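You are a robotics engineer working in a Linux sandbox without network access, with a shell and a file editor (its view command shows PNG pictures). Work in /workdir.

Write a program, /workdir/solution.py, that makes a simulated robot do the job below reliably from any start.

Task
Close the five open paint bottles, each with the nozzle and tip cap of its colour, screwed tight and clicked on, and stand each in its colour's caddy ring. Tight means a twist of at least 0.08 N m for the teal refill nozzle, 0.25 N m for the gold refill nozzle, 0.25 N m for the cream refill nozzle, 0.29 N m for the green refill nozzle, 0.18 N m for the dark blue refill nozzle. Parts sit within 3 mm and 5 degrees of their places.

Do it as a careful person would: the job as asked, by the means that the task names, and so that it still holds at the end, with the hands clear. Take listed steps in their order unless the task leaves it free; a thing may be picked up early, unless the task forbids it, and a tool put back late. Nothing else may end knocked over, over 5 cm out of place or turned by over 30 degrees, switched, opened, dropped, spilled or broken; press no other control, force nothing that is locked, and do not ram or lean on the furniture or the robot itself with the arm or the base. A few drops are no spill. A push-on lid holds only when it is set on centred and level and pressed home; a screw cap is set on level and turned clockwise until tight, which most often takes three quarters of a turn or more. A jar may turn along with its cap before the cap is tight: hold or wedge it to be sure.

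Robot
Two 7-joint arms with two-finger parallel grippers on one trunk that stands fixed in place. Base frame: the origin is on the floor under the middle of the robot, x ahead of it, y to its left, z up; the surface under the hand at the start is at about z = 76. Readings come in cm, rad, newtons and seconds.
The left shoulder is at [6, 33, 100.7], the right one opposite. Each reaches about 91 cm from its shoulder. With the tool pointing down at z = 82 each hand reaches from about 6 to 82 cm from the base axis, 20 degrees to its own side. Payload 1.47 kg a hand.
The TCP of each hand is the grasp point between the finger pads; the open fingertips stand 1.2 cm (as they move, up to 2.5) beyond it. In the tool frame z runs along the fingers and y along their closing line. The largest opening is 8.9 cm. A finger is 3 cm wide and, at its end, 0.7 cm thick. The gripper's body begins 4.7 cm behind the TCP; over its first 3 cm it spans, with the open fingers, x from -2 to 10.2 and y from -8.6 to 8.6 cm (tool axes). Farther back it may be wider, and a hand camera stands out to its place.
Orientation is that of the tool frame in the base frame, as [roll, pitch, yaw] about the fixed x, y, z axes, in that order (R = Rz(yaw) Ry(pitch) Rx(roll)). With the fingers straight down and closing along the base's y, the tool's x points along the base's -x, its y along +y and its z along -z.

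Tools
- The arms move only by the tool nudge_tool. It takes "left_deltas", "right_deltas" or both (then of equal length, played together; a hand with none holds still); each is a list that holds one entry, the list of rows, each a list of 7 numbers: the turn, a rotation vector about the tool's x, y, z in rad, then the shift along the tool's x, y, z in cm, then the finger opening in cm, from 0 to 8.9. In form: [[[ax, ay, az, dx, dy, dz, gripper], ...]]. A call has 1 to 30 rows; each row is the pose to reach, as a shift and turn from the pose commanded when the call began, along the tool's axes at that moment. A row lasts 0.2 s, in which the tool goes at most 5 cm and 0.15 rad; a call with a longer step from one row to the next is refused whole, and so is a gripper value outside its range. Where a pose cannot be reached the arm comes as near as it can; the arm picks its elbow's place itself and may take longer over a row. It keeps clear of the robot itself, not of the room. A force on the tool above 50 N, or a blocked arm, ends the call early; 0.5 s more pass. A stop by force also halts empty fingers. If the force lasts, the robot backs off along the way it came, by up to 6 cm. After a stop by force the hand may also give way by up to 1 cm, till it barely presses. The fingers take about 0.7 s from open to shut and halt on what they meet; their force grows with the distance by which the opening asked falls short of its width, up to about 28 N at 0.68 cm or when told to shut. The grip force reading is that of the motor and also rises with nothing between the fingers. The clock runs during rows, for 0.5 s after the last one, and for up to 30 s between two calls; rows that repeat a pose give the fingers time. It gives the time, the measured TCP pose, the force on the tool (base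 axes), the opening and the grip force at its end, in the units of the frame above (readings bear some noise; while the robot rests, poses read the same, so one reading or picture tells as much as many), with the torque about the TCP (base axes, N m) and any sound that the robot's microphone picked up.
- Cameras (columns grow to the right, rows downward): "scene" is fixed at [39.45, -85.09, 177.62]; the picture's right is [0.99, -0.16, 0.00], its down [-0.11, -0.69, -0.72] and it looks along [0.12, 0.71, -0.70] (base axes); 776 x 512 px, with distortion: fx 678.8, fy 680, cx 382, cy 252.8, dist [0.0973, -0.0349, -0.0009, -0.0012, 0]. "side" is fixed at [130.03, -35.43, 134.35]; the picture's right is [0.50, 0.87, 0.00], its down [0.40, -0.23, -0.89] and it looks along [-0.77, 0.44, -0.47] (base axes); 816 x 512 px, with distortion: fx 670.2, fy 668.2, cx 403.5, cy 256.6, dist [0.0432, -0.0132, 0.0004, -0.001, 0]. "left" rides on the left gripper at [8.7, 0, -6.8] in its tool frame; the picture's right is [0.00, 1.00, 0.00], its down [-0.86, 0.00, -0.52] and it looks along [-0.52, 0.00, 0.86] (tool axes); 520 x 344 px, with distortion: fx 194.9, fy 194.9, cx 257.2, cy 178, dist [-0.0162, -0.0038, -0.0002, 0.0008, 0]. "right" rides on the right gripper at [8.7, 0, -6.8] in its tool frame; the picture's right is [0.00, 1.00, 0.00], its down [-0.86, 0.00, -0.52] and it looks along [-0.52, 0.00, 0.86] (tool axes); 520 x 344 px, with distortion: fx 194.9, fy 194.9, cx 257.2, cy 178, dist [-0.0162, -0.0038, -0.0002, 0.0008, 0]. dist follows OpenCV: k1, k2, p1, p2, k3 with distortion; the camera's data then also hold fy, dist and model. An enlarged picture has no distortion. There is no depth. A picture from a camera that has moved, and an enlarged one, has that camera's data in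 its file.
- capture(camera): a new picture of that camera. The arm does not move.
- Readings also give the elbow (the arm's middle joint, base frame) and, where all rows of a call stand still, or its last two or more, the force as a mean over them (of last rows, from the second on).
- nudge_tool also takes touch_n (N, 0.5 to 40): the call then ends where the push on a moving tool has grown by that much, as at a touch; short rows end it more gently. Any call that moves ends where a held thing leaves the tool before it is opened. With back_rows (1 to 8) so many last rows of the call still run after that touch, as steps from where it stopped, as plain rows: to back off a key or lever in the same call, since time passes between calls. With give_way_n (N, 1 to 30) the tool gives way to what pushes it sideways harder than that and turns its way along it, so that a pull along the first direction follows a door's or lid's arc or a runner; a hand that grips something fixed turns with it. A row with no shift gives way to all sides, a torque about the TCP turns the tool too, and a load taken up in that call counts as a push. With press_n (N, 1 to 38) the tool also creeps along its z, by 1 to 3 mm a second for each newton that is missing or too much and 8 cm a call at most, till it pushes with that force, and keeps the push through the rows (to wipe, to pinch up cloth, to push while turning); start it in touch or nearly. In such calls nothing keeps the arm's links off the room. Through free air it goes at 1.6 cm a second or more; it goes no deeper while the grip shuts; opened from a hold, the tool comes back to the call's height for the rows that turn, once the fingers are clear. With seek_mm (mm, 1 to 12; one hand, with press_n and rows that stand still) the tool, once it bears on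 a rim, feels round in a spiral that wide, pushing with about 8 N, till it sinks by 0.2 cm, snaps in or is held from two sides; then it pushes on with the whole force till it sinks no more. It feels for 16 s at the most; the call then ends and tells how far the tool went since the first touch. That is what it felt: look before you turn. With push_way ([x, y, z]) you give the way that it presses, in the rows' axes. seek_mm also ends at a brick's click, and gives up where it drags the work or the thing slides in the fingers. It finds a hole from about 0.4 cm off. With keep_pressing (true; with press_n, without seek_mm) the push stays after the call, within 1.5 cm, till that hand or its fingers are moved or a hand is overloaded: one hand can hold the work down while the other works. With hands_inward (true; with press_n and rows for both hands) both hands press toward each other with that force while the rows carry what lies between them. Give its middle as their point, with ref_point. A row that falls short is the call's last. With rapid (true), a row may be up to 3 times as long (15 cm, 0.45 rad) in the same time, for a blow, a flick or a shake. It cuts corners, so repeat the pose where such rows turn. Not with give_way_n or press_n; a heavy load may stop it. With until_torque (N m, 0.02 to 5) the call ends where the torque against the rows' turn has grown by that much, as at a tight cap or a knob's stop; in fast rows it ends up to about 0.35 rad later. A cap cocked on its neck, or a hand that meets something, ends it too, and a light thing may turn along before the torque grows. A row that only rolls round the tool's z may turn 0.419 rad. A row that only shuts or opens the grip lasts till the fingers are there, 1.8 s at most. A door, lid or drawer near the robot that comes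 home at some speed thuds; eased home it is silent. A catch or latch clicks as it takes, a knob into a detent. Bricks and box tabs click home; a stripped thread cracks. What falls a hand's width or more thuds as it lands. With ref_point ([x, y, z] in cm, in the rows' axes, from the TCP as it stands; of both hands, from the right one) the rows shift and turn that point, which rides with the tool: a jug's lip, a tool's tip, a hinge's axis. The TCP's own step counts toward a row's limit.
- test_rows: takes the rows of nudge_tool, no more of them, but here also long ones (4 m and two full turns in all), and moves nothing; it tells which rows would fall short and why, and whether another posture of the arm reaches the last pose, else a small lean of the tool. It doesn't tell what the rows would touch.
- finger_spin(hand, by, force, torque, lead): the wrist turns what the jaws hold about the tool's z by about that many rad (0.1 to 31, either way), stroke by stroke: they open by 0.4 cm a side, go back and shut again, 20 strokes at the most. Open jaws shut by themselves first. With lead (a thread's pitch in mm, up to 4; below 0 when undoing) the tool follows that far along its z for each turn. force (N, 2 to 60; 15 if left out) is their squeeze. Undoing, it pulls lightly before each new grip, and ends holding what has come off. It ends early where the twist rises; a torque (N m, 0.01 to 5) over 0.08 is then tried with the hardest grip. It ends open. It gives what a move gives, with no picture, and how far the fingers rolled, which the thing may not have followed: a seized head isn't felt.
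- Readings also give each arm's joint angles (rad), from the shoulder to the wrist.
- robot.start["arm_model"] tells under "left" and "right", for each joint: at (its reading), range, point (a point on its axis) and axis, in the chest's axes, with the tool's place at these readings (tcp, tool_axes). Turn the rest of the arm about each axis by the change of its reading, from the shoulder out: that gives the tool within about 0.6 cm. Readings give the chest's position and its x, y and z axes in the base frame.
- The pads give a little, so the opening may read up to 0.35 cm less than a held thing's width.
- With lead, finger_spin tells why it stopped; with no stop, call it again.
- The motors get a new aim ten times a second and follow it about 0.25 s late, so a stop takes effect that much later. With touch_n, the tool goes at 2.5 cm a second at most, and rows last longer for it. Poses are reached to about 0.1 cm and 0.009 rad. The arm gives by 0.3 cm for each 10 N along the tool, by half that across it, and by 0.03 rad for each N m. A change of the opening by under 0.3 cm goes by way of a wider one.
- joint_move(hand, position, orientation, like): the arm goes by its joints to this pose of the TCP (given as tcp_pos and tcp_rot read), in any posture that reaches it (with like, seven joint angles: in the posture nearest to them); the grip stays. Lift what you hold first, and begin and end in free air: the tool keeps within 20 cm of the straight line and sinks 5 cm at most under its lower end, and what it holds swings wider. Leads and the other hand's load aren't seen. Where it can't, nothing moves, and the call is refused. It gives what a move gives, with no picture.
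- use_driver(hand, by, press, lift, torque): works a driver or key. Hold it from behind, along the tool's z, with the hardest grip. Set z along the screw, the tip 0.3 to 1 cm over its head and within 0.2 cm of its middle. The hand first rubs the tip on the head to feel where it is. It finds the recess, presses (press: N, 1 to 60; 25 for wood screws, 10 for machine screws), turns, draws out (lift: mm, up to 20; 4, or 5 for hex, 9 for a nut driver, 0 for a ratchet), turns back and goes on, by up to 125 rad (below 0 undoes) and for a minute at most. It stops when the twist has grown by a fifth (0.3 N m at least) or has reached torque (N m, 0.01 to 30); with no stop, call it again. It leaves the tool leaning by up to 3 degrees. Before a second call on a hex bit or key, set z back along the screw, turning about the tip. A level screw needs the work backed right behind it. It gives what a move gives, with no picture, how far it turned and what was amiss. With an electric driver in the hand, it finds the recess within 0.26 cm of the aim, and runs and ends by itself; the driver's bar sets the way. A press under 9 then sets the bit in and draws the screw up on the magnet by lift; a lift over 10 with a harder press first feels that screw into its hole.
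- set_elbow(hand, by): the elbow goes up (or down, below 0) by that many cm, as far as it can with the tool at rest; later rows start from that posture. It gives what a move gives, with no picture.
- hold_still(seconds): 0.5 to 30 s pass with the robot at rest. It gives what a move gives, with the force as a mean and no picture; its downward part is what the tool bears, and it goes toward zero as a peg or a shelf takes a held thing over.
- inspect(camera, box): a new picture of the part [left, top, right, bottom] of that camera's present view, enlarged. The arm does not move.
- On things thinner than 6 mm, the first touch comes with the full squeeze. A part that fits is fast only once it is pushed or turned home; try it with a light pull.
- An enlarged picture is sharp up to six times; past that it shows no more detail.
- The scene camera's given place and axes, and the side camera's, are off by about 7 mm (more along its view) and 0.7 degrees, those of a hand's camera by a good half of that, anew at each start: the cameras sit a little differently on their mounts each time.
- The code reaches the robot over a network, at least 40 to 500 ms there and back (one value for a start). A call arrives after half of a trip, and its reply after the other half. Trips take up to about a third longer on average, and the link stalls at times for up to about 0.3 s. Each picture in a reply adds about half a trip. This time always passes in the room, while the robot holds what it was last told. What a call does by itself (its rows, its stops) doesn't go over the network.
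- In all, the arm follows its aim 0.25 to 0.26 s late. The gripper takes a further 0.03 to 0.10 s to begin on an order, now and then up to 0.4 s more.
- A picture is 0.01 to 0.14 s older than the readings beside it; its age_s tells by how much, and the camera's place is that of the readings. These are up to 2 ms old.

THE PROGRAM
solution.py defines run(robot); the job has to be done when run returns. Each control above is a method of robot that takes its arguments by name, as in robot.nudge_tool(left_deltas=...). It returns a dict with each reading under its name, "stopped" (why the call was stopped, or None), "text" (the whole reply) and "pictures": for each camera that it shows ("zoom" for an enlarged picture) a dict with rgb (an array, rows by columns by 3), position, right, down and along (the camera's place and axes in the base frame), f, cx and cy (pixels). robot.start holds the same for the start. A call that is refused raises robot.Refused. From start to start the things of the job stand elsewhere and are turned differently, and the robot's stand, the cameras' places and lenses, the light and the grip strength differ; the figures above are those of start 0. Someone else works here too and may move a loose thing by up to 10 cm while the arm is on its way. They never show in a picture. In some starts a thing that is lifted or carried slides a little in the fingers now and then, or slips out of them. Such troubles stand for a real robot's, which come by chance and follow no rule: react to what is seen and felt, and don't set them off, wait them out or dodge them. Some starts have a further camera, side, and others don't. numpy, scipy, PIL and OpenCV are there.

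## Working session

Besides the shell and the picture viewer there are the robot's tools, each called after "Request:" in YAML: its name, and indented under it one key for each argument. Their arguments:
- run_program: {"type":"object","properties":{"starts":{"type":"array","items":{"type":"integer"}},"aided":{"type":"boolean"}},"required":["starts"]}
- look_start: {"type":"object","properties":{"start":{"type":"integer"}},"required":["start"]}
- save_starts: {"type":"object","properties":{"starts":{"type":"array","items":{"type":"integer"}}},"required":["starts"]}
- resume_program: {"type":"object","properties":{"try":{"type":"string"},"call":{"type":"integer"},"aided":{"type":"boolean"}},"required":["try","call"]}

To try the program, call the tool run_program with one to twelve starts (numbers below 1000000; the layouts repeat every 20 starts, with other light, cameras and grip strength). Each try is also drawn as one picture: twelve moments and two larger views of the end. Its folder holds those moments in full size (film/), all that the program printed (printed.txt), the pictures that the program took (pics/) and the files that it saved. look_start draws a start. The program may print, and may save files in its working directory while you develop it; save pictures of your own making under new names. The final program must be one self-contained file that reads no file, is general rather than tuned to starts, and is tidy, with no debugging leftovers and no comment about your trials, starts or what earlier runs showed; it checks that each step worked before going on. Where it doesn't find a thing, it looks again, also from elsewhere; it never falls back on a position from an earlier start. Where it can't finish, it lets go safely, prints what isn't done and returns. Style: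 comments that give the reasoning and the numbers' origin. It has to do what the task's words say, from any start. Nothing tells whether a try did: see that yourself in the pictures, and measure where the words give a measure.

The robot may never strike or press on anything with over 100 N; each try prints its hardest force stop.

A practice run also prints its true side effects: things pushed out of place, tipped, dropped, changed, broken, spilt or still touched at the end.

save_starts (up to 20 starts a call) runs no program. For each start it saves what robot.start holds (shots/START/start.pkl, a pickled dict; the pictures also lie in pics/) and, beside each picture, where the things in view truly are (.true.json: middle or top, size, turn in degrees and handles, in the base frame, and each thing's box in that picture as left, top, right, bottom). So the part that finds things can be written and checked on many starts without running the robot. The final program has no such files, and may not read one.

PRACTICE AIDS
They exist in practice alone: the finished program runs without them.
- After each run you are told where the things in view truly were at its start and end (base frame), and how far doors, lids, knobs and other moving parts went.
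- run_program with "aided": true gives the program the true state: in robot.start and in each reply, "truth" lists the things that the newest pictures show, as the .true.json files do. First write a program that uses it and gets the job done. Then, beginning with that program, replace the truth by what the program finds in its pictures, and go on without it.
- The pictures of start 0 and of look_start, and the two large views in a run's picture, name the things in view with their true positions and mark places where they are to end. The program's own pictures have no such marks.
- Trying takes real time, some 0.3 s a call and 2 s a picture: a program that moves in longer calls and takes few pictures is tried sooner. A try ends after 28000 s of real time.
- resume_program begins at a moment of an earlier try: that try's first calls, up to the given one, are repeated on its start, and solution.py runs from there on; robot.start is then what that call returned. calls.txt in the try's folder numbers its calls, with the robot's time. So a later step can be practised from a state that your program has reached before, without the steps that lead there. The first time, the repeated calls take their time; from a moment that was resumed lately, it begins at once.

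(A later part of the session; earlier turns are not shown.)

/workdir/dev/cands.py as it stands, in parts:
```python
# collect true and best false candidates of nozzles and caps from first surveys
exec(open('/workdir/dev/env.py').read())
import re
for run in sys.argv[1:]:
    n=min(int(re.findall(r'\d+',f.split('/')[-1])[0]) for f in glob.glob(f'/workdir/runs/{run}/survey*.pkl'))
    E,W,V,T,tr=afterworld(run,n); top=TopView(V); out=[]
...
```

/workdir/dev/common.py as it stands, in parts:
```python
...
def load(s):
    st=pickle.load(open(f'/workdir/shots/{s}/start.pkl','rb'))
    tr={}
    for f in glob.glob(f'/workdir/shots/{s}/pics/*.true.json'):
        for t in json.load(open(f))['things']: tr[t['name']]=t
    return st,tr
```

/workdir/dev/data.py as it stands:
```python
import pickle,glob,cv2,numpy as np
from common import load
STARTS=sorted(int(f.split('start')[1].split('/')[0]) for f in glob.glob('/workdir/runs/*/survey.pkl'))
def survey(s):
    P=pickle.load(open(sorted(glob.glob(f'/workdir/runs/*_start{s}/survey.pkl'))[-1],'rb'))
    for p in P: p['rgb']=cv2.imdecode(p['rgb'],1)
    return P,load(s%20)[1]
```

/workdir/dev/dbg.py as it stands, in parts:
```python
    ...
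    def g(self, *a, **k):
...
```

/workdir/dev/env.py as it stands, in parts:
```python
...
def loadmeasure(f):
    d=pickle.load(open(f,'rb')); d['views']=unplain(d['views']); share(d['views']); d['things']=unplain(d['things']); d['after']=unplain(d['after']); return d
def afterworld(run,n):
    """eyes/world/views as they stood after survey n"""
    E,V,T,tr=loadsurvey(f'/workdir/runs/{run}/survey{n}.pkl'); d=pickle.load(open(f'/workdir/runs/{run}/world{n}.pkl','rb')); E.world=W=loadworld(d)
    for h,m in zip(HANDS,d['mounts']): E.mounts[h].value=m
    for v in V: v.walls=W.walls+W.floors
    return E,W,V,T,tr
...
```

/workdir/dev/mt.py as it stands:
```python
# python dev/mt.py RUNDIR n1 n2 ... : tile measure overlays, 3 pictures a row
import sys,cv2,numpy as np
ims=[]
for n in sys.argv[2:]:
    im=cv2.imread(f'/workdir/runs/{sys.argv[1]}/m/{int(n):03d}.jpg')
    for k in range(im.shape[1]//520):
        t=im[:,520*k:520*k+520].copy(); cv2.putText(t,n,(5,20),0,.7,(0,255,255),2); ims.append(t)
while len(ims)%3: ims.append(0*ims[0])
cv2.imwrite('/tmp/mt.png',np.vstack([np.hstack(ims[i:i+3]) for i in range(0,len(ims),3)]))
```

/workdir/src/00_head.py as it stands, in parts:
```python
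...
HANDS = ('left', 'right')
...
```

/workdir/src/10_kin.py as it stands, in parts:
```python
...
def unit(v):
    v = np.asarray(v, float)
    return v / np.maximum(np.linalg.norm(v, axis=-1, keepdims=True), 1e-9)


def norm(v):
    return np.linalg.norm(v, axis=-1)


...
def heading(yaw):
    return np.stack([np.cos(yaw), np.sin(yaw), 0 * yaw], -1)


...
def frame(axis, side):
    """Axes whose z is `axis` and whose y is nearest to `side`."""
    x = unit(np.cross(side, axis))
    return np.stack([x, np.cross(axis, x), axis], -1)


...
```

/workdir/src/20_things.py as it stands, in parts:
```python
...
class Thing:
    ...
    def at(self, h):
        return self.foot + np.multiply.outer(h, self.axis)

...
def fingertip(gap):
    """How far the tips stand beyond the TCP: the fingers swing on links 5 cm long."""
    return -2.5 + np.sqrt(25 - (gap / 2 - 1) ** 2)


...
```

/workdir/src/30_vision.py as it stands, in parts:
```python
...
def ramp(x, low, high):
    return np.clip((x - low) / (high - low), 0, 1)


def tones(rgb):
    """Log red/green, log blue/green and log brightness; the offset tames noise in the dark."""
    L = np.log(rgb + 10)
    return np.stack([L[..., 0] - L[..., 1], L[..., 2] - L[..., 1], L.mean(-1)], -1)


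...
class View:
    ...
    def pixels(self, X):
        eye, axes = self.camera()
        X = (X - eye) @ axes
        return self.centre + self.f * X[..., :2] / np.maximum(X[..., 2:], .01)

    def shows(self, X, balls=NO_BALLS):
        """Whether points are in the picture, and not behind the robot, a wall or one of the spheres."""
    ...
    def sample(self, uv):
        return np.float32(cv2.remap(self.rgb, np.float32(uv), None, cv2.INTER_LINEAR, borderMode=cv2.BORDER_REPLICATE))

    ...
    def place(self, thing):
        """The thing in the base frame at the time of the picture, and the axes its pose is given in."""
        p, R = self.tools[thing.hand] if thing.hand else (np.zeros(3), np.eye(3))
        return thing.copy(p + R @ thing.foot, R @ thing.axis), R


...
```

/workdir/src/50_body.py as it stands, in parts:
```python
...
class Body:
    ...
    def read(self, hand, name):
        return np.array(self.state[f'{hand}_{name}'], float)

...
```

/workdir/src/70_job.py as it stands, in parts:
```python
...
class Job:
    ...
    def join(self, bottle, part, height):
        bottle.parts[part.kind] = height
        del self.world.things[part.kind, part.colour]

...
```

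```bash
cd /workdir; python dev/mt.py 014_start209 16 17 21; grep -n "caddy" runs/014_start209/printed.txt | head; grep -n "dark blue ring" runs/014_start209/log.txt | cut -c1-150
```

```text
59:    dark blue ring [73.17 -7.04 78.03] b 1.76 
215:   M16 dark blue ring moved [-0.31  0.26 -0.02] turn 0.0 rate 0.37/0.9 0.27/0.7 
218:   M17 dark blue ring moved [-0.01  0.    0.01] turn 0.0 rate 0.34/0.8 0.08/0.7 0.36/0.9 0.24/0.7 
225:   M18 dark blue ring moved [ 0.01 -0.02 -0.01] turn 0.0 rate 0.36/0.9 0.28/0.7 
228:   M19 dark blue ring moved [-0.    0.02 -0.01] turn 0.0 rate 0.35/0.8 0.16/0.7 0.35/0.9 0.26/0.7 
235:   M20 dark blue ring moved [-0.04  0.04  0.01] turn 0.0 rate 0.34/0.9 0.27/0.8 
239:   M21 dark blue ring moved [-0.01 -0.    0.  ] turn 0.0 rate 0.29/0.8 0.14/0.7 0.35/0.9 0.26/0.8 
326:    dark blue ring [73.12 -6.97 78.05] b 1.76 
527:   M44 dark blue ring moved [-0.2   0.28 -0.14] turn 0.0 rate 0.33/0.9 0.32/0.8 
530:   M45 dark blue ring moved [ 0.02 -0.02 -0.03] turn 0.0 rate 0.33/0.8 0.24/0.7 0.31/0.9 0.30/0.8 
1219:    dark blue ring [73.26 -7.04 78.31] b 0.96 
1274:    dark blue ring [73.15 -7.05 78.58] b 0.99 
1300:   M114 dark blue ring moved [-0.45 -0.07 -0.27] turn 0.0 rate 0.40/1.0 0.39/1.0 
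1303:   M115 dark blue ring moved [ 0.01  0.12 -0.26] turn 0.1 rate 0.39/0.8 0.30/0.9 0.42/1.0 0.37/1.0 
```

View /tmp/mt.png

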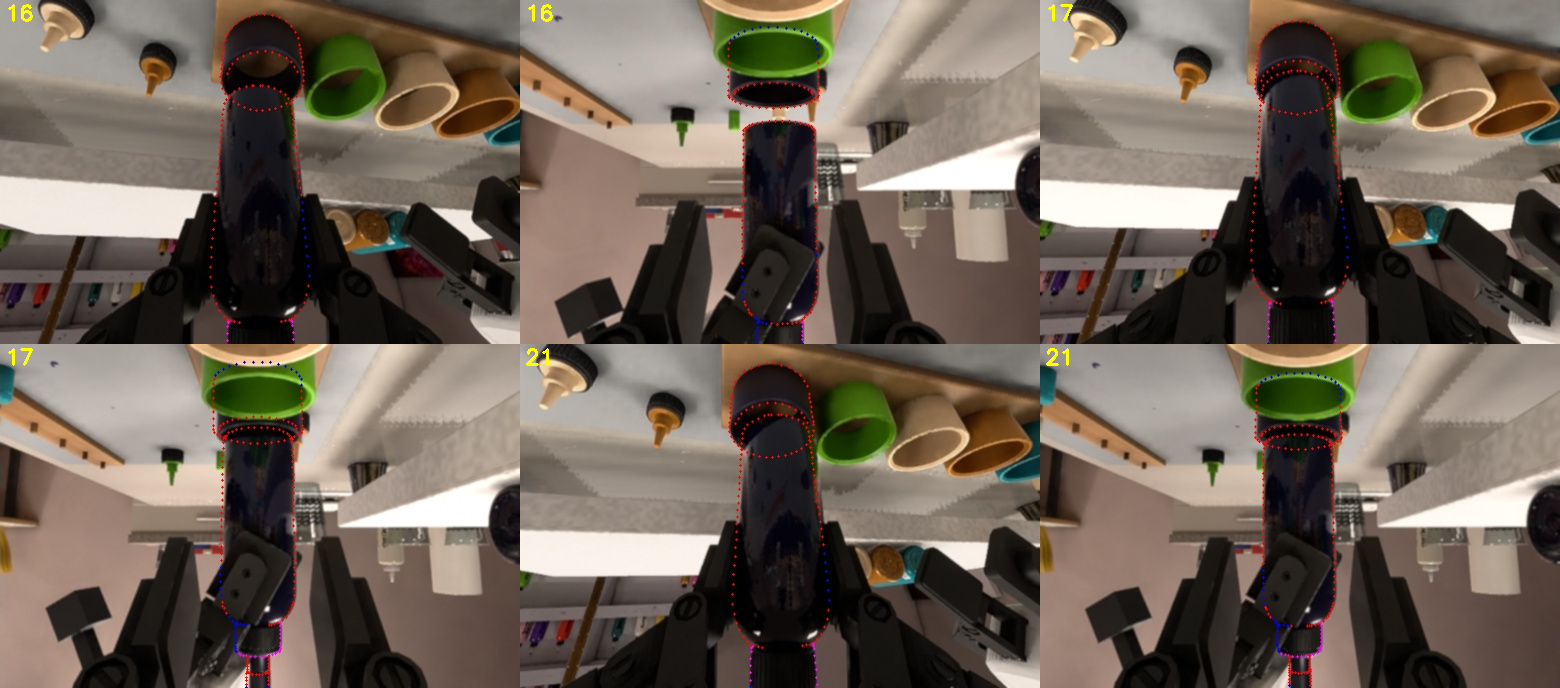

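```bash
cd /workdir; export OMP_NUM_THREADS=1 OPENBLAS_NUM_THREADS=1; cat > /tmp/a.py <<'E'
import pickle,glob,numpy as np
np.set_printoptions(precision=2,suppress=True,linewidth=200)
for run in sorted(glob.glob('/workdir/runs/014*')):
    out={}
    for f in sorted(glob.glob(run+'/m/*.pkl')):
        d=pickle.load(open(f,'rb'))
        for t,b in zip(d['after'],d['things']):
            if t['hand']:
                h={'cap':1.1,'nozzle':.7,'bottle':None}[t['kind']]
                if h is None: h=-t['foot']@t['axis']
                y=(t['foot']+h*t['axis'])[1]
                first=abs(b['foot'][1])<1e-9
                k=out.setdefault((t['hand'][0],t['kind']),[])
                if first: k.append([t['colour'][:2]])
                if k: k[-1].append(int(round(100*y)))
    print(run[-3:])
    for k in sorted(out):
        if k[1]!='bottle': print('  ',k[0],k[1][:3],' | '.join(' '.join(map(str,a[:2]+a[2:][-1:])) for a in out[k]))
E
python /tmp/a.py
```

```text
201
   l cap te -2 -2 | da -3 -4 | go -2 30
   l noz go -4 -3
   r cap cr 12 12 | gr 12 12
   r noz te 17 14 | da 13 10 | cr 17 13 | go 16 12 | gr 16 9
202
   l cap te 7 6 | te 5 4
   l noz gr 10 7
   r cap gr 8 10 | te 10 | cr 6 7 | da 0 0
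   r noz te 9 9 | cr 8 | cr 12 8 | da 0 0
203
   l cap da 2 3 | go 29 32
   l noz gr 8 4 | te 4 3 | da 3 3
   r cap gr 11 11 | te 7 10
   r noz go 10 10
204
   l cap da 7 7 | cr 7 8 | go 7 39 | go 2 1 | go 6 5
   l noz da 8 6 | te 10 6 | gr 6 7
   r cap te 7 9 | gr 9 8
   r noz cr 14 7 | go 10 9
206
   l cap te 0 -1 | go 0 0 | gr 0 0 | cr 1 0
   l noz gr -2 0
   r cap da 6 7
   r noz te 7 6 | da 12 8 | go 9 4 | cr 5 3
209
   l cap te -2 -2 | go -2 -1
   l noz te -3 -3
   r cap da 14 15 | cr 13 12 | gr 10 10
   r noz da 14 21 | cr 14 11 | gr 14 12 | go 10 11
210
   l cap te -3 -3
   l noz da -9 -7 | te -9 -7
   r cap gr 11 15 | da 21 9 | go 10 13
   r noz gr 17 13 | go 11 10 | cr 18 12
212
   l cap te -1 -2 | gr 0 0 | go 1 2
   r cap da 6 4
   r noz te 4 4 | da 8 4 | gr 7 1 | gr 1 1 | go 2 1
214
   l cap go 0 -18
   l noz gr 5 0 | da 4 -1
   r cap gr 7 7 | da 6 6 | cr 6 6 | te 6 5
   r noz go 6 6 | cr 8 4 | te 7 4
215
   l cap gr 0 -1 | cr 0 0 | go -19 -33
   l noz cr -5 -2
   r cap te 12 12 | da 12 12
   r noz te 15 11 | gr 12 12 | go 11 10 | da 12 9
```

```bash
cd /workdir; export OMP_NUM_THREADS=1 OPENBLAS_NUM_THREADS=1; for r in 203 215 214 201 204; do grep -h "M[0-9]* gold cap" runs/014_start$r/log.txt | sed 's/  */ /g' | cut -c1-140 | head -9; echo; done
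```

```text
 M76 gold cap moved [0.1 0.06 0. ] turn 0.0 rate 0.51/1.0 err [0.19 0.17 0.01] tilt 0.0/0 age 0
 M77 gold cap moved [-0.04 0.29 0.02] turn 0.1 rate 0.37/0.6 err [ 0.3 0.37 -0.05] tilt 0.1/1 age 0
 M78 gold cap moved [ 0.06 0.03 -0.02] turn 0.3 rate 0.39/0.6 0.00/0.0 err [ 0.31 0.35 -0.02] tilt 0.4/0 age 0
 M79 gold cap moved [ 0.01 -0. 0. ] turn 0.0 rate 0.37/0.6 0.00/0.0 0.38/0.6 0.00/0.0 err [ 0.26 0.34 -0. ] tilt 0.2/1 age 0
 M80 gold cap moved [-0.29 -0.13 0.01] turn 0.0 rate 0.32/1.0 0.60/1.0 err [0.16 0.15 0.02] tilt 0.0/0 age 0

 M67 gold cap moved [-0.08 -0.09 -0.05] turn 0.0 rate 0.55/1.0 err [-0.07 -0.18 -0. ] tilt 0.0/0 age 0
 M68 gold cap moved [-0.01 -0.19 0.09] turn 0.8 rate 0.46/0.6 err [-0.05 -0.4 -0.06] tilt 0.8/0 age 0
 M69 gold cap moved [-0.05 -0.13 -0.12] turn 0.5 rate 0.52/0.6 0.00/0.0 err [ 0.09 -0.46 -0.13] tilt 0.4/1 age 0
 M70 gold cap moved [ 0.05 -0.02 -0.01] turn 1.7 rate 0.44/0.6 0.00/0.0 0.47/0.6 0.00/0.0 err [ 0.05 -0.45 -0.05] tilt 2.1/1 age 0
 M71 gold cap moved [0.09 0.31 0.01] turn 0.0 rate 0.27/1.0 0.61/1.0 err [-0.11 -0.15 0.01] tilt 0.0/0 age 0

 M49 gold cap moved [ 0.13 -0.01 -0.01] turn 0.0 rate 0.50/1.0 err [0.15 0.14 0.01] tilt 0.0/0 age 0
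 M50 gold cap moved [-0.06 0. -0.1 ] turn 0.4 rate 0.47/0.4 err [0.19 0.18 0.03] tilt 0.4/0 age 0
 M51 gold cap moved [-0.08 -0.15 0.08] turn 0.4 rate 0.50/0.6 0.02/0.5 err [0.25 0.01 0.01] tilt 0.3/1 age 0
 M52 gold cap moved [ 0.06 -0.03 -0.01] turn 2.3 rate 0.39/0.6 0.08/0.5 0.45/0.6 0.02/0.5 err [ 0.22 -0.05 0.05] tilt 2.2/1 age 0
 M53 gold cap moved [ 0.04 0.01 -0. ] turn 0.0 rate 0.34/1.0 0.59/1.0 err [0.23 0.16 0.02] tilt 0.0/0 age 0

 M80 gold cap moved [ 0.16 -0.07 -0.03] turn 0.0 rate 0.51/1.0 err [ 0.18 -0.09 0.01] tilt 0.0/0 age 0
 M81 gold cap moved [-0.03 -0.02 -0.05] turn 0.3 rate 0.15/0.4 err [ 0.16 -0.13 0.05] tilt 0.2/0 age 0
 M82 gold cap moved [0.18 0.34 0.15] turn 15.2 rate 0.43/0.6 0.00/0.0 err [ 0.2 0.3 -0.07] tilt 15.3/0 age 0
 M83 gold cap moved [-0.01 -0.01 -0.03] turn 0.7 rate 0.38/0.6 0.00/0.0 0.38/0.6 0.00/0.0 err [ 0.15 0.23 -0.02] tilt 0.7/14 age 0
 M84 gold cap moved [-0.05 -0.01 0.02] turn 0.3 rate 0.30/0.6 0.00/0.0 err [ 0.25 0.27 -0.12] tilt 0.2/15 age 0
 M85 gold cap moved [0.05 0. 0.04] turn 1.5 rate 0.33/0.6 0.00/0.0 0.34/0.6 0.00/0.0 err [ 0.15 0.23 -0.18] tilt 1.9/14 age 0
 M86 gold cap moved [ 0. 0.09 -0.01] turn 0.0 rate 0.23/1.0 err [-2.07 1.91 13.9 ] tilt 0.8/90 age 0
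 M87 gold cap moved [0.12 0.05 0. ] turn 0.4 rate 0.26/0.8 err [-2.78 2.47 12.44] tilt 2.5/90 age 0

 M97 gold cap moved [-0.1 -0. -0.05] turn 0.0 rate 0.46/1.0 err [-0.02 0.09 0. ] tilt 0.0/0 age 0
 M98 gold cap moved [-0.03 0.07 -0.08] turn 0.8 rate 0.02/0.6 err [ 0.08 -0.01 0.03] tilt 0.7/0 age 0
 M99 gold cap moved [ 0.06 0.31 -0.01] turn 0.7 rate 0.05/0.6 0.36/0.3 err [0.32 0.21 0.09] tilt 0.7/1 age 0
 M100 gold cap moved [0.08 0.03 0.03] turn 0.1 rate 0.04/0.5 0.48/0.3 0.04/0.5 0.34/0.3 err [0.3 0.32 0.03] tilt 0.3/0 age 0
 M101 gold cap moved [-0. 0. -0.01] turn 0.5 rate 0.02/0.5 0.37/0.3 err [0.23 0.26 0.07] tilt 0.3/0 age 0
 M102 gold cap moved [ 0.01 -0. 0.01] turn 0.2 rate 0.01/0.5 0.57/0.3 0.01/0.5 0.36/0.3 err [0.24 0.29 0.01] tilt 0.3/1 age 0
 M103 gold cap moved [ 0.02 0. -0.03] turn 0.2 rate 0.04/0.5 0.40/0.3 err [0.28 0.34 0.03] tilt 0.4/1 age 0
 M104 gold cap moved [-0.01 -0. 0.02] turn 0.4 rate 0.03/0.5 0.52/0.3 0.05/0.5 0.39/0.3 err [0.21 0.28 0.07] tilt 0.3/1 age 0
 M105 gold cap moved [ 0.25 -0.03 0.29] turn 0.7 rate 0.05/0.6 err [-0.01 0.52 -0.24] tilt 0.8/1 age 0
```

```bash
cd /workdir; python - <<'E'
import cv2,numpy as np
ims=[]
for run,n in (('203',78),('215',69),('214',51),('201',82),('204',99),('209',104)):
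    im=cv2.imread(f'/workdir/runs/014_start{run}/m/{n:03d}.jpg'); im=cv2.resize(im,None,fx=.75,fy=.75,interpolation=cv2.INTER_AREA); cv2.putText(im,run,(5,20),0,.7,(0,255,255),2); ims.append(im)
cv2.imwrite('/tmp/a.png',np.vstack([np.hstack(ims[i:i+2]) for i in (0,2,4)]))
E
```

```text
Traceback (most recent call last):
  File "<stdin>", line 5, in <module>
ValueError: all the input array dimensions except for the concatenation axis must match exactly, but along dimension 1, the array at index 0 has size 1560 and the array at index 2 has size 1170
```

View /tmp/a.png

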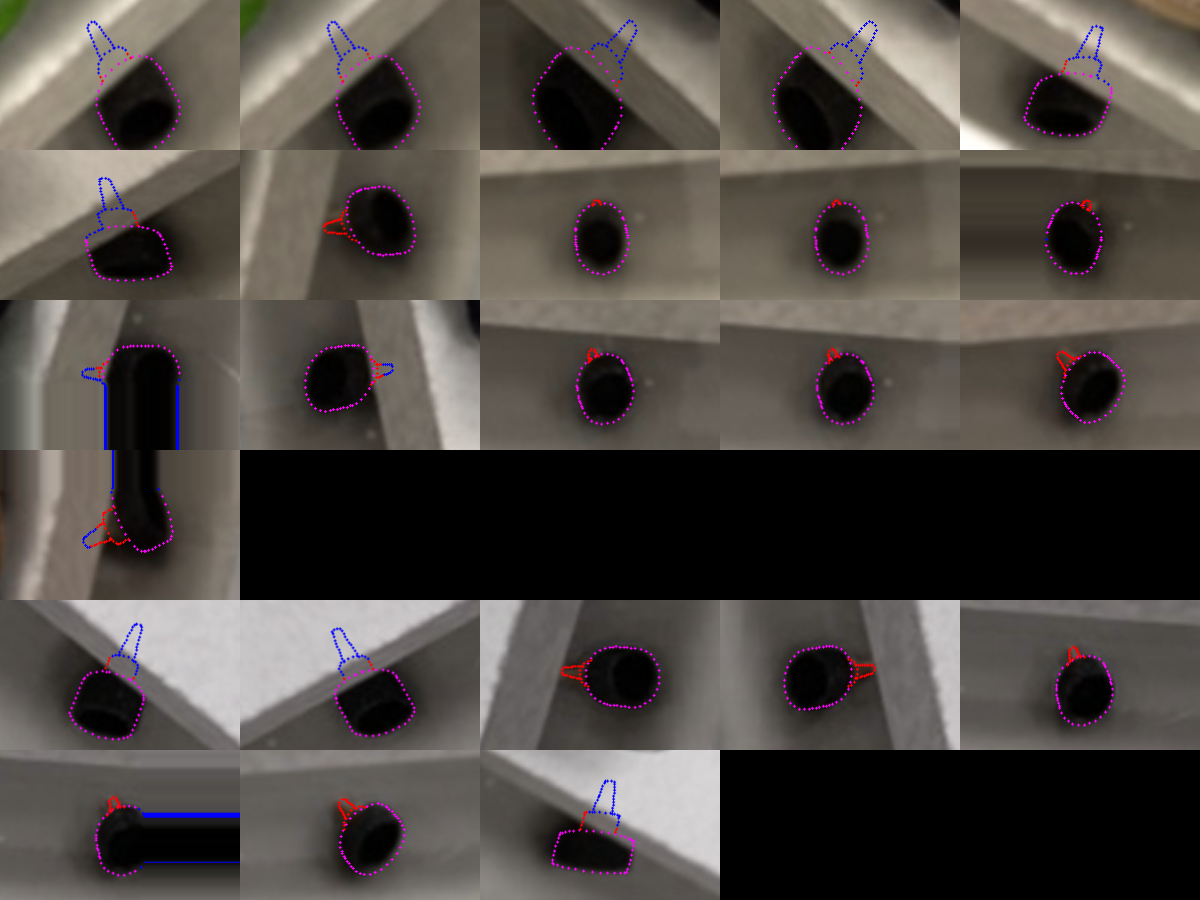

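```bash
cd /workdir; python - <<'E'
import cv2,numpy as np
ims=[]
for run,n in (('203',78),('215',69),('214',51),('201',82),('204',99),('209',106)):
    im=cv2.imread(f'/workdir/runs/014_start{run}/m/{n:03d}.jpg'); im=np.hstack([im,0*im])[:,:1040]; im=cv2.resize(im,None,fx=.75,fy=.75,interpolation=cv2.INTER_AREA); cv2.putText(im,run,(5,20),0,.7,(0,255,255),2); ims.append(im)
cv2.imwrite('/tmp/a.png',np.vstack([np.hstack(ims[i:i+2]) for i in (0,2,4)]))
E
```

```text
(no output)
```

View /tmp/a.png

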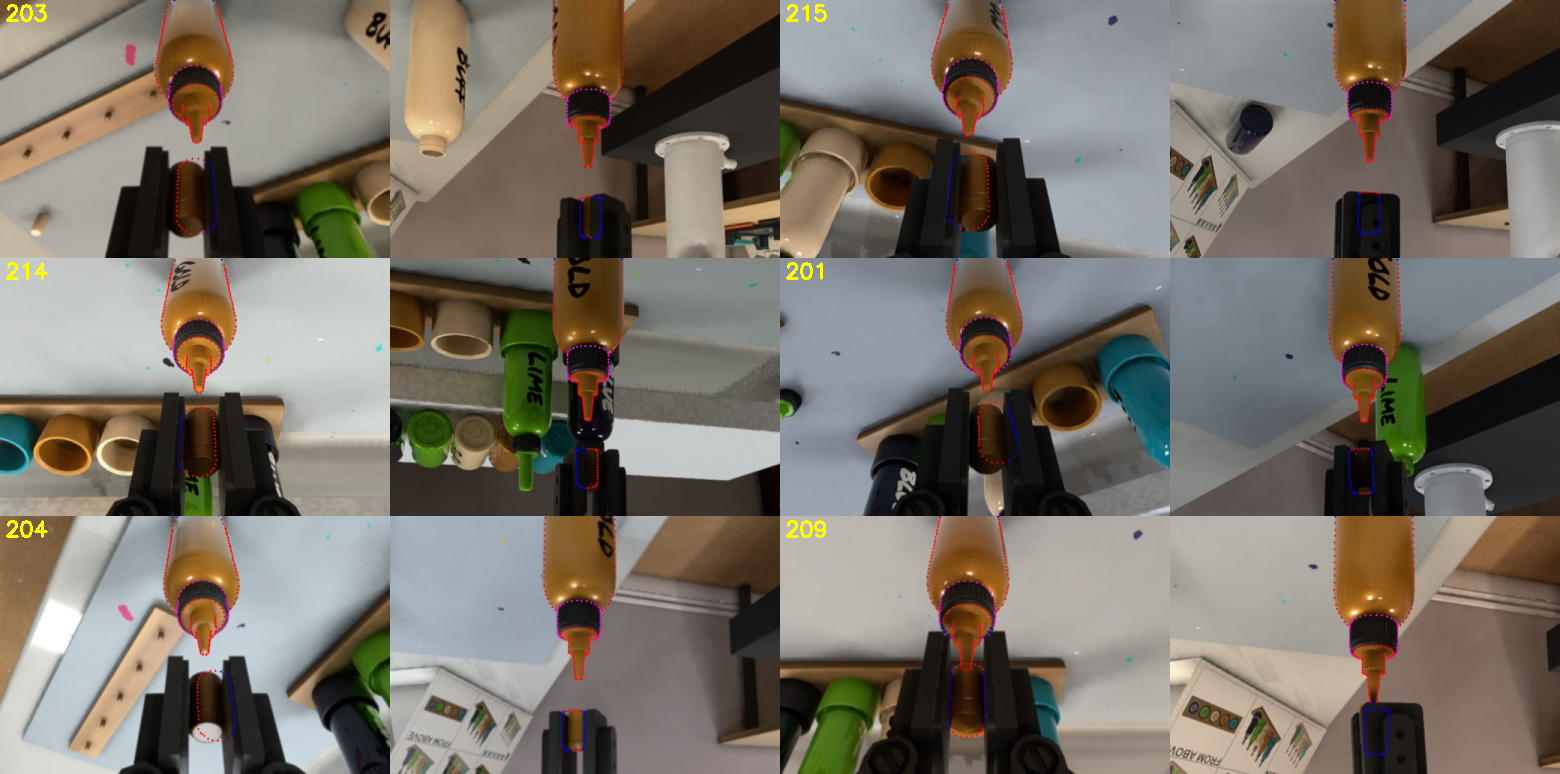

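```bash
cd /workdir; export OMP_NUM_THREADS=1 OPENBLAS_NUM_THREADS=1; cat /tmp/c1.log /tmp/c2.log; cat > /tmp/a.py <<'E'
exec(open('/workdir/dev/env.py').read())
import re
def midline(views):
    shifts=np.arange(-.4,.4,.01); cost=0
    y,z=np.meshgrid(np.arange(3.9,6,.05),fingertip(8.9)-np.arange(.3,3,.2))
    per=[]
    for v in views:
        p,R=v.tools[v.hand]; d=[]
        for s in (1,-1):
            X=np.stack(np.broadcast_arrays(1.6,shifts[:,None]+s*y.ravel(),z.ravel()),-1)@R.T+p
            d.append(ramp(v.grey[2]-tones(v.sample(v.pixels(X)))[...,2],.3,.9))
        c=np.abs(d[0]-d[1]).mean(1); cost=cost+c; per.append(shifts[c.argmin()])
    return shifts[cost.argmin()],np.array(per)
for run in sorted(glob.glob('/workdir/runs/014*')):
    run=run.split('/')[-1]; n=min(int(re.findall(r'\d+',f.split('/')[-1])[0]) for f in glob.glob(f'/workdir/runs/{run}/survey*.pkl'))
    E,W,V,T,tr=afterworld(run,n); print(run[-3:],*['%s %.2f %s'%(h[0],*midline([t[0] for t in T if t[0].hand==h])) for h in HANDS])
ims=[]
for run,n in (('202',29),('202',30),('210',10),('210',11),('210',26),('210',27),('201',86),('201',87)):
    d=loadmeasure(f'/workdir/runs/014_start{run}/m/{n:03d}.pkl'); v=d['views'][0]; t=d['after'][0]; P=v.place(t)[0]
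    c=(v.pixels(P.middle)+.5)*3; im=cv2.getRectSubPix(cv2.resize(v.rgb,None,fx=3,fy=3,interpolation=cv2.INTER_CUBIC),(330,330),tuple(map(float,c)))
    cv2.putText(im,f'{run} {n} {v.f/norm(v.origin-P.middle):.0f}px/cm',(5,20),0,.6,(255,255,0),2); ims.append(im)
cv2.imwrite('/tmp/a.png',np.vstack([np.hstack(ims[:4]),np.hstack(ims[4:])])[...,::-1])
E
python /tmp/a.py
```

```text
014_start201 ok
014_start202 ok
014_start203 ok
014_start209 ok
014_start210 ok
014_start212 ok
201 l -0.08 [-0.1  -0.06 -0.08] r 0.13 [0.09 0.13 0.12]
202 l 0.03 [0.03 0.03 0.06] r 0.07 [0.05 0.1  0.09]
203 l -0.01 [-0.02 -0.4   0.16] r 0.09 [0.07 0.11 0.09]
204 l 0.01 [0.   0.01 0.01] r 0.09 [0.07 0.1  0.09]
206 l 0.00 [-0.02 -0.4   0.01] r 0.03 [0.02 0.06 0.01]
209 l -0.05 [-0.05 -0.09 -0.01] r 0.12 [0.11 0.16 0.14]
210 l -0.12 [-0.12 -0.16 -0.12] r 0.11 [0.1  0.12 0.1 ]
212 l -0.03 [-0.01 -0.02 -0.04] r 0.00 [-0.02  0.02  0.39]
214 l -0.04 [-0.04 -0.05 -0.04] r 0.04 [-0.14  0.04  0.05]
215 l -0.02 [-0.02 -0.4   0.02] r 0.04 [-0.07  0.09  0.08]
```

View /tmp/a.png

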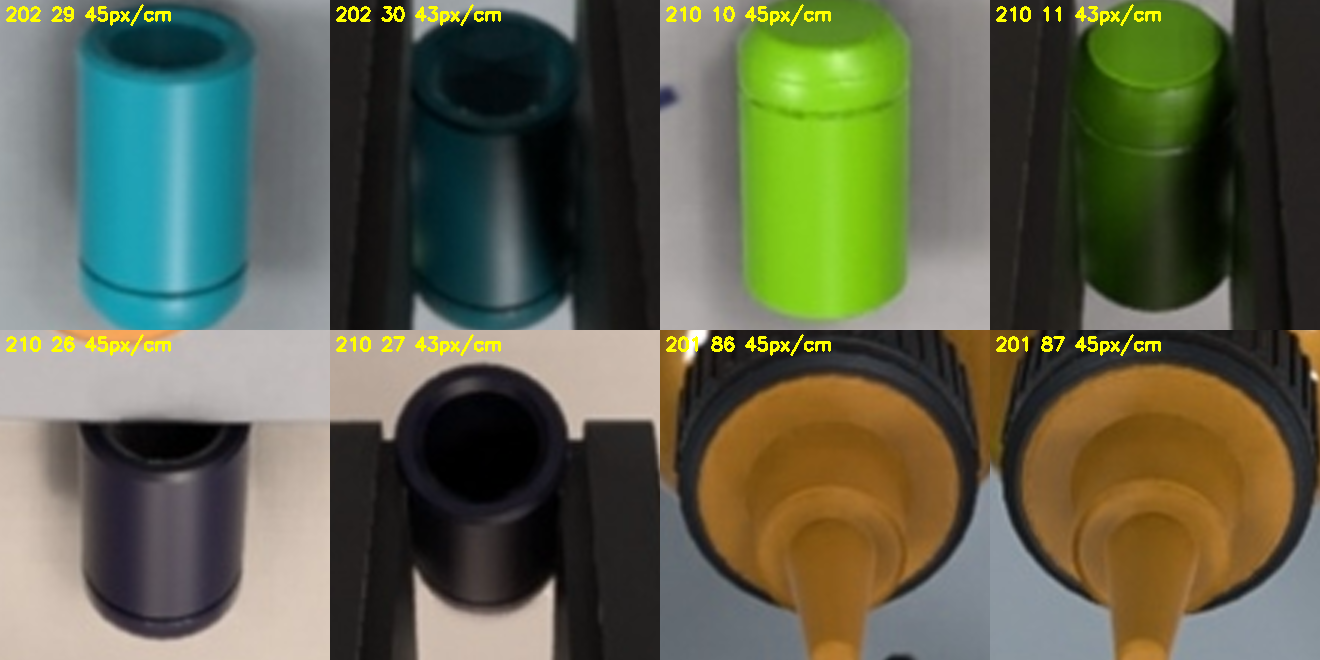

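```bash
cd /workdir; export OMP_NUM_THREADS=1 OPENBLAS_NUM_THREADS=1; cat > /tmp/a.py <<'E'
exec(open('/workdir/dev/env.py').read())
def groove(cap, view):
    cap = view.place(cap)[0]
    out = frame(cap.axis, np.cross(cap.axis, view.origin - cap.foot))
    h = np.arange(.15, 2.06, .02)
    X = cap.at(h)[:, None] + .61 * heading(np.linspace(-.8, .8, 13)) @ out.T
    light = tones(view.sample(view.pixels(X)))[..., 2]
    valley = np.minimum(light[:-8], light[8:]) - light[4:-4]
    seen=view.shows(X.reshape(-1,3)).reshape(X.shape[:2])[4:-4]
    prof=np.mean(np.clip(valley,0,.15)*seen,1); h=h[4:-4]
    return prof[h>1.5].max(), prof[h<.7].max(), h[prof.argmax()], np.degrees(np.arccos(unit(view.origin-cap.foot)@cap.axis))
R={}
for f in sorted(glob.glob('/workdir/runs/014*/m/*.pkl')):
    d=pickle.load(open(f,'rb'))
    if d['things'][0]['kind']!='cap' or d['things'][0]['hand']: continue
    d=loadmeasure(f); t=d['after'][0]; T=d['truth'][t.colour+' tip cap']; ok=norm(t.middle-T['centre'])<.7
    key=('seat' if t.foot[2]>85 else 'lying' if T['tilt']>45 else 'stand')+('' if ok else ' ABSENT')
    R.setdefault(key,[]).append(f[-13:-10]+'/'+f[-7:-4]+t.colour[:2]+' '+','.join('%d:%d'%(1000*g[0],1000*g[1])+('@%d'%g[3] if g[0]<.04 else '') for g in [groove(t,v) for v in d['views']]))
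for k in R: print(k,' | '.join(R[k]),'\n')
E
python /tmp/a.py
```

```text
stand 201/009te 17:6@26 | 201/028da 5:46@14 | 201/050cr 128:1 | 201/080go 23:0@26 | 201/096gr 35:1@37 | 202/009gr 68:12 | 202/027te 11:0@15 | 202/051cr 4:0@14 | 202/073da 25:1@37 | 203/009gr 47:4 | 203/027te 47:6 | 203/047da 47:11 | 203/076go 9:1@26 | 204/009da 10:0@26 | 204/031cr 23:0@26 | 204/053te 17:2@37 | 204/075gr 16:2@37 | 204/097go 18:0@26 | 204/106go 10:0@30 | 204/107go 9:0@26 | 206/009te 16:0@26 | 206/027da 21:0@26 | 206/040go 38:1@52 | 206/062gr 1:2@14 | 206/084cr 42:1 | 209/009da 7:2@15 | 209/032te 6:0@26 | 209/059cr 91:3 | 209/081gr 27:0@25 | 209/103go 19:0@27 | 210/009gr 17:0@26 | 210/043te 22:2@52 | 210/047te 22:5@58 | 210/056go 135:3 | 212/009te 12:0@27 | 212/027da 11:1@26 | 212/051gr 14:9@25 | 212/073go 11:0@26 | 214/009gr 21:2@26 | 214/027da 68:4 | 214/049go 36:0@26 | 214/080cr 146:1 | 214/098te 30:4@37 | 215/009te 33:8@37 | 215/027gr 19:0@26 | 215/045cr 38:0@26 | 215/067go 36:1@26 | 215/089da 29:0@26 

seat 201/013te 44:5,69:9 | 201/032da 33:3@21,64:9 | 201/054cr 126:1,149:2 | 201/100gr 32:8@45,109:5 | 202/013gr 131:11,106:6 | 202/055cr 12:1@21,104:2 | 202/077da 51:6,69:11 | 202/087te 31:4@48,91:9 | 202/088te 3:8@25 | 202/089te 10:4@31 | 203/013gr 42:9,89:10 | 203/031te 64:5,125:8 | 203/052da 92:13,88:8 | 203/053da 9:5@26 | 203/054da 20:7@32 | 203/080go 14:3@30,119:4 | 204/013da 34:3@35,59:9 | 204/035cr 34:1@34,130:2 | 204/057te 25:3@44,30:7@55 | 204/079gr 24:5@43,76:5 | 204/122go 111:1,107:3 | 206/013te 29:10@33,106:8 | 206/031da 33:5@31,84:5 | 206/044go 103:7,146:6 | 206/066gr 2:2@20,103:11 | 206/088cr 65:1,144:3 | 209/013da 16:3@21,57:14 | 209/036te 9:3@32,68:6 | 209/063cr 108:1,134:2 | 209/085gr 28:6@32,23:16@55 | 210/060go 147:6,62:36 | 212/013te 10:4@33,122:6 | 212/031da 20:5@28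,30:3@41 | 212/055gr 10:3@32,149:7 | 212/077go 12:2@33,148:5 | 214/013gr 28:7@34,88:9 | 214/031da 95:7,104:10 | 214/053go 33:2@34,110:7 | 214/084cr 149:2,132:1 | 214/102te 19:5@43,149:4 | 215/013te 32:6@44,108:5 | 215/031gr 24:4@33,128:8 | 215/049cr 36:3@33,149:2 | 215/071go 19:2@33,98:5 | 215/093da 32:4@34,60:12 

seat ABSENT 201/086go 3:15@26 | 201/087go 26:5@26 

lying 202/029te 4:149@58 | 202/083te 147:4 | 204/117go 1:4@12 | 204/118go 149:4 | 210/010gr 13:149@114 | 210/026da 2:149@33 

lying ABSENT 210/034da 11:9@34 
```

```bash
cd /workdir; f() { n=$(grep -n "$2" runs/014_start$1/log.txt | head -1 | cut -d: -f1); sed -n "$((n-$3)),$((n+$4))p" runs/014_start$1/log.txt | grep -v "park\|joint\|back_out" | sed 's/array//g; s/  */ /g; s/\[ /[/g; s/ \]/]/g; s/nudge //; s/\([^0-9]\)0\.\([0-9]\)/\1.\2/g; s/stopped in row [0-9]* ([a-z ]*): the force on the tool changed[^|]*/TOUCH/; s/q7 [-0-9.]*//' | cut -c1-190; echo; }; f 203 "M52 " 22 32; f 202 "M87 " 16 32
```

```text
 > line_up left (1572)
 M49 dark blue cap moved [.05 -.01 -.08] turn 2.3 rate .62/.5 .46/.4 err [.05 -.08 -.01] tilt 2.4/2 age 0
 M49 dark blue bottle moved [.1 -.15 -.03] turn .0 rate .30/.8 .37/.8 err [.08 .04 -.06] tilt .0/0 age 0
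 #438 t835 l 5r [0. -.04 0. .74 .05 1.51 0.] -> [53.96 26.48 95.38] F [-.1, .1, 1.5] T -.04 g 1.23  
 # off commanded [-.09 -.12 -.2]
 M50 dark blue cap moved [-.02 .01 .02] turn 4.5 rate .61/.5 .42/.5 .65/.5 .40/.5 err [.02 -.11 -.03] tilt 4.4/4 age 0
 M50 dark blue bottle moved [-0. -.01 0.] turn .0 rate .43/.8 .39/.8 .29/.8 .34/.8 err [.07 .03 -.06] tilt .0/0 age 0
 #441 t836 l 2r [0. -.08 -0. .16 -.02 -.14 0.] -> [53.92 26.73 95.47] F [.2, -.6, .8] T .03 g 1.23  
 M51 dark blue cap moved [.01 .01 -.01] turn 3.2 rate .68/.5 .40/.5 .59/.5 .36/.5 err [.09 -.11 .08] tilt 3.2/9 age 0
 M51 dark blue bottle moved [0. .02 .04] turn .0 rate .41/.8 .38/.8 .42/.8 .36/.8 err [.07 .04 -.02] tilt .0/0 age 0
 #444 t838 l 2r [0. -.06 0. .08 .02 -.1 0.] -> [53.99 26.94 95.56] F [.1, .0, -.6] T .0 g 1.23  
 #445 t843 l 22r [0. 0. 0. 1.73 .01 1.94 0.] {'touch_n': 3} -> [54.03 26.93 93.81] F [-.8, -.1, 3.1] T -.01 g 1.23  TOUCH
 # off commanded [.02 .02 .84]
 > press left dark blue cap (1596)
 #446 t845 l 16r [0. 0. 0. .8 0. .91 0.] {'touch_n': 9} -> [54.08 26.95 93.74] F [.1, .0, 2.3] T -.03 g 1.23  TOUCH
 # off commanded [.05 .02 1.14]
 #447 t848 l 20r [0. 0. 0. 1.04 .01 1.18 0.] {'touch_n': 13} -> [54.1 26.94 93.73] F [-.2, .9, 4.1] T .02 g 1.23  TOUCH
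 # off commanded [.02 -.01 1.56]
 > let_go left 2.92 (1606)
 #448 t849 l 1r [0. 0. 0. 0. 0. 0. 2.92] -> [54. 26.96 93.62] F [-1.1, -1.1, -.2] T .03 g 2.96  
 #449 t852 l 7r [0. 0. 0. -.01 .02 -4.5 2.92] {'touch_n': 8} -> [54.02 29.92 97.] F [.5, -.8, .6] T -.04 g 2.96  
 M52 dark blue cap moved [.05 -0. .04] turn .0 rate .61/1.0 .67/1.0 err [.02 .04 -.06] tilt .0/0 age 0
 #453 t861 r 26r [.49 .23 2.2 16.4 .35 -27.75 6.88] -> [31.68 -11.43 106.97] F [.3, .0, .3] T .01 g 6.89  
 # off commanded [-.07 .05 .21]
 #454 t867 r 26r [-.12 -.53 2.2 -16.34 -21.01 -18.17 6.88] -> [15.49 -38.8 112.17] F [-.5, .0, .5] T -.03 g 6.89  
 #455 t869 r 5r [-0. 0. -0. 9.72 2.45 .03 6.88] -> [24.01 -44.08 112.22] F [-.3, .3, .3] T -.02 g 6.89  
 > press_again dark blue cap (1634)
 > clasp dark blue cap (1636)
 M53 dark blue cap moved [.16 .18 .01] turn .0 rate .31/1.0 err [.18 .22 -.05] tilt .0/0 age 0
 #462 t883 l 2r [0. 0. 0. -.05 0. 1.06 2.92] -> [54.12 26.56 100.1] F [-.2, -.9, .3] T .01 g 2.96  
 #463 t887 l 13r [0. 0. -0. -0. -0. 6.98 2.92] {'touch_n': 4} -> [53.98 26.44 93.11] F [-.2, .2, 1.0] T .0 g 2.96  
 #464 t888 l 1r [0. 0. 0. 0. 0. 0. 0.] -> [53.98 26.43 93.12] F [.0, .1, -.1] T -.02 g 1.25  
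 grasp left cost 1.3 lean 0 dip 0 h 2.7
 > press left dark blue cap (1652)
 #465 t890 l 17r [0. 0. 0. 0. -0. 1.3 0.] {'touch_n': 10} -> [54.21 26.46 93.02] F [.4, .0, .1] T .0 g 1.25  TOUCH
 # off commanded [.15 -.04 1.18]
 > let_go left 2.92 (1657)
 #466 t891 l 1r [0. 0. 0. 0. 0. 0. 2.92] -> [54.08 26.5 92.98] F [-.7, -.2, -.4] T .02 g 2.93  
 #467 t894 l 7r [0. 0. 0. -0. 0. -4.5 2.92] {'touch_n': 8} -> [54.11 26.62 97.62] F [.1, -.4, -.1] T .02 g 2.93  
 M54 dark blue cap moved [.25 0. .01] turn .0 rate .32/1.0 err [.13 .22 .07] tilt .0/0 age 0
 #469 t896 l 5r [-0. .01 -0. 0. .13 -8.43 2.92] -> [54.32 26.55 106.12] F [-.1, .3, -.2] T .02 g 2.93  
 # off commanded [.21 -.07 .15]

 M85 teal bottle moved [-.04 .01 -.04] turn .0 rate .37/.5 .79/.8 err [-.16 -.02 -.03] tilt .0/0 age 0
 #1003 t1661 l 5r [-0. -.01 0. -1.65 .09 -.05 0.] -> [42. 19.54 93.7] F [-.9, .6, .3] T .03 g 1.24  
 M86 teal cap moved [-.01 -0. 0.] turn .5 rate .73/.4 .92/.5 .89/.4 .87/.5 err [-.15 .07 -.05] tilt .5/1 age 0
 M86 teal bottle moved [.02 -0. -.01] turn .0 rate .41/.4 .78/.8 .37/.5 .79/.8 err [-.14 -.02 -.04] tilt .0/0 age 0
 #1006 t1663 l 2r [0. -.01 0. .06 .01 -.01 0.] -> [42.01 19.53 93.83] F [.3, .0, .2] T .0 g 1.24  
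 #1007 t1667 l 22r [0. 0. 0. -2.6 0. .06 0.] {'touch_n': 3} -> [42. 19.55 92.05] F [.4, -.2, 1.2] T -.02 g 1.24  TOUCH
 # off commanded [-0. .01 .88]
 > press left teal cap (2840)
 #1008 t1669 l 16r [0. 0. 0. -1.21 0. .03 0.] {'touch_n': 9} -> [42.01 19.52 92.03] F [-.6, -.8, 1.5] T .02 g 1.24  TOUCH
 # off commanded [.01 -.03 1.19]
 #1009 t1672 l 20r [0. 0. 0. -1.57 .01 .02 0.] {'touch_n': 13} -> [42.03 19.51 92.01] F [.8, .9, 3.2] T -.01 g 1.24  TOUCH
 # off commanded [.02 -.01 1.55]
 > let_go left 2.92 (2847)
 #1010 t1672 l 1r [0. 0. 0. 0. 0. 0. 2.92] -> [42.04 19.48 92.05] F [.2, -.7, 4.7] T .04 g 2.89  
 #1011 t1674 l 5r [0. 0. 0. .01 -0. -3. 2.92] {'touch_n': 8} -> [44.22 21.59 92.02] F [-.8, .1, .6] T -.03 g 2.89  
 M87 teal cap moved [-.13 -.02 .07] turn .0 rate .59/1.0 .40/1.0 err [-.27 -.04 -.05] tilt .0/0 age 0
 #1014 t1679 l 18r [.52 -.65 -1.27 9.95 15.06 -.35 2.92] -> [34.06 32.75 101.95] F [-.9, .2, .7] T .0 g 2.89  
 #1015 t1684 l 18r [.75 .36 -1.27 -13.16 9.97 -7.3 2.92] -> [23.98 43.92 111.93] F [-.8, -.7, -.4] T .01 g 2.89  
 #1016 t1686 r 5r [0. -0. -0. 4.83 6.63 -5.66 2.92] -> [33.75 -1.68 101.45] F [.6, .2, -.2] T .03 g 2.9  
 #1017 t1690 r 19r [-.55 .75 -1.18 19.07 9.85 -39.14 2.92] -> [24.04 -43.97 111.94] F [-.8, .0, .5] T .01 g 2.9  
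 > press_again teal cap (2865)
 > clasp teal cap (2872)
 #1018 t1697 l 13r [-0. -0. -.31 7.9 29.47 10.75 2.92] -> [40.37 18.14 101.17] F [-.3, -.4, -.1] T .04 g 2.89  
 M88 teal cap moved [.09 -.03 .01] turn .0 rate .40/1.0 err [-.18 -.07 -.04] tilt .0/0 age 0
 #1020 t1699 l 2r [-0. -0. 0. .16 .04 1.03 2.92] -> [40.49 18.17 100.19] F [-.4, -1.3, -.2] T .0 g 2.89  
 #1021 t1702 l 13r [-0. -0. 0. .01 0. 7. 2.92] {'touch_n': 4} -> [40.49 18.19 93.17] F [-.3, -.2, 1.0] T .02 g 2.89  
 #1022 t1704 l 1r [0. 0. 0. 0. 0. 0. 0.] -> [40.48 18.2 93.17] F [-.4, -.1, -.1] T .01 g 1.21  
 grasp left cost 1.5 lean 0 dip 0 h 2.7
 > press left teal cap (2885)
 #1023 t1706 l 17r [0. 0. 0. -.01 0. 1.3 0.] {'touch_n': 10} -> [40.59 18.14 93.05] F [.4, .0, .4] T .02 g 1.21  TOUCH
 # off commanded [.07 -.06 1.17]
 > let_go left 2.92 (2888)
 #1024 t1708 l 1r [0. 0. 0. 0. 0. 0. 2.92] -> [40.51 18.24 93.01] F [.0, .1, -.1] T -.02 g 2.92  
 #1025 t1710 l 7r [0. 0. 0. -0. -0. -4.5 2.92] {'touch_n': 8} -> [40.52 18.2 97.54] F [.4, -.1, .9] T -.02 g 2.92  
 M89 teal cap moved [.2 -.01 0.] turn .0 rate .41/1.0 err [-.08 .02 .06] tilt .0/0 age 0
 #1027 t1714 l 14r [-0. -.01 .31 1.53 -30.53 -14.42 2.92] -> [24.07 44.01 111.9] F [.1, .2, .6] T -.03 g 2.92  
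 > make_room teal bottle (2895)
 > fit_on teal bottle (2895)
 > take teal bottle (2899)
 > clasp teal bottle (2899)
 #1028 t1719 r 1r [0. 0. 0. 0. 0. 0. 6.88] -> [24.01 -43.95 111.95] F [.1, -.7, .3] T .0 g 6.92  
 #1029 t1724 r 24r [.23 -.49 .86 -.3 -61.2 19.89 6.88] -> [42.07 14.46 92.] F [.2, -.8, .0] T -.01 g 6.92  
 # off commanded [.18 -.13 -.08]
 M90 teal bottle moved [.27 -.26 .1] turn .0 rate .80/1.0 err [.03 -.18 .06] tilt .0/0 age 0
```

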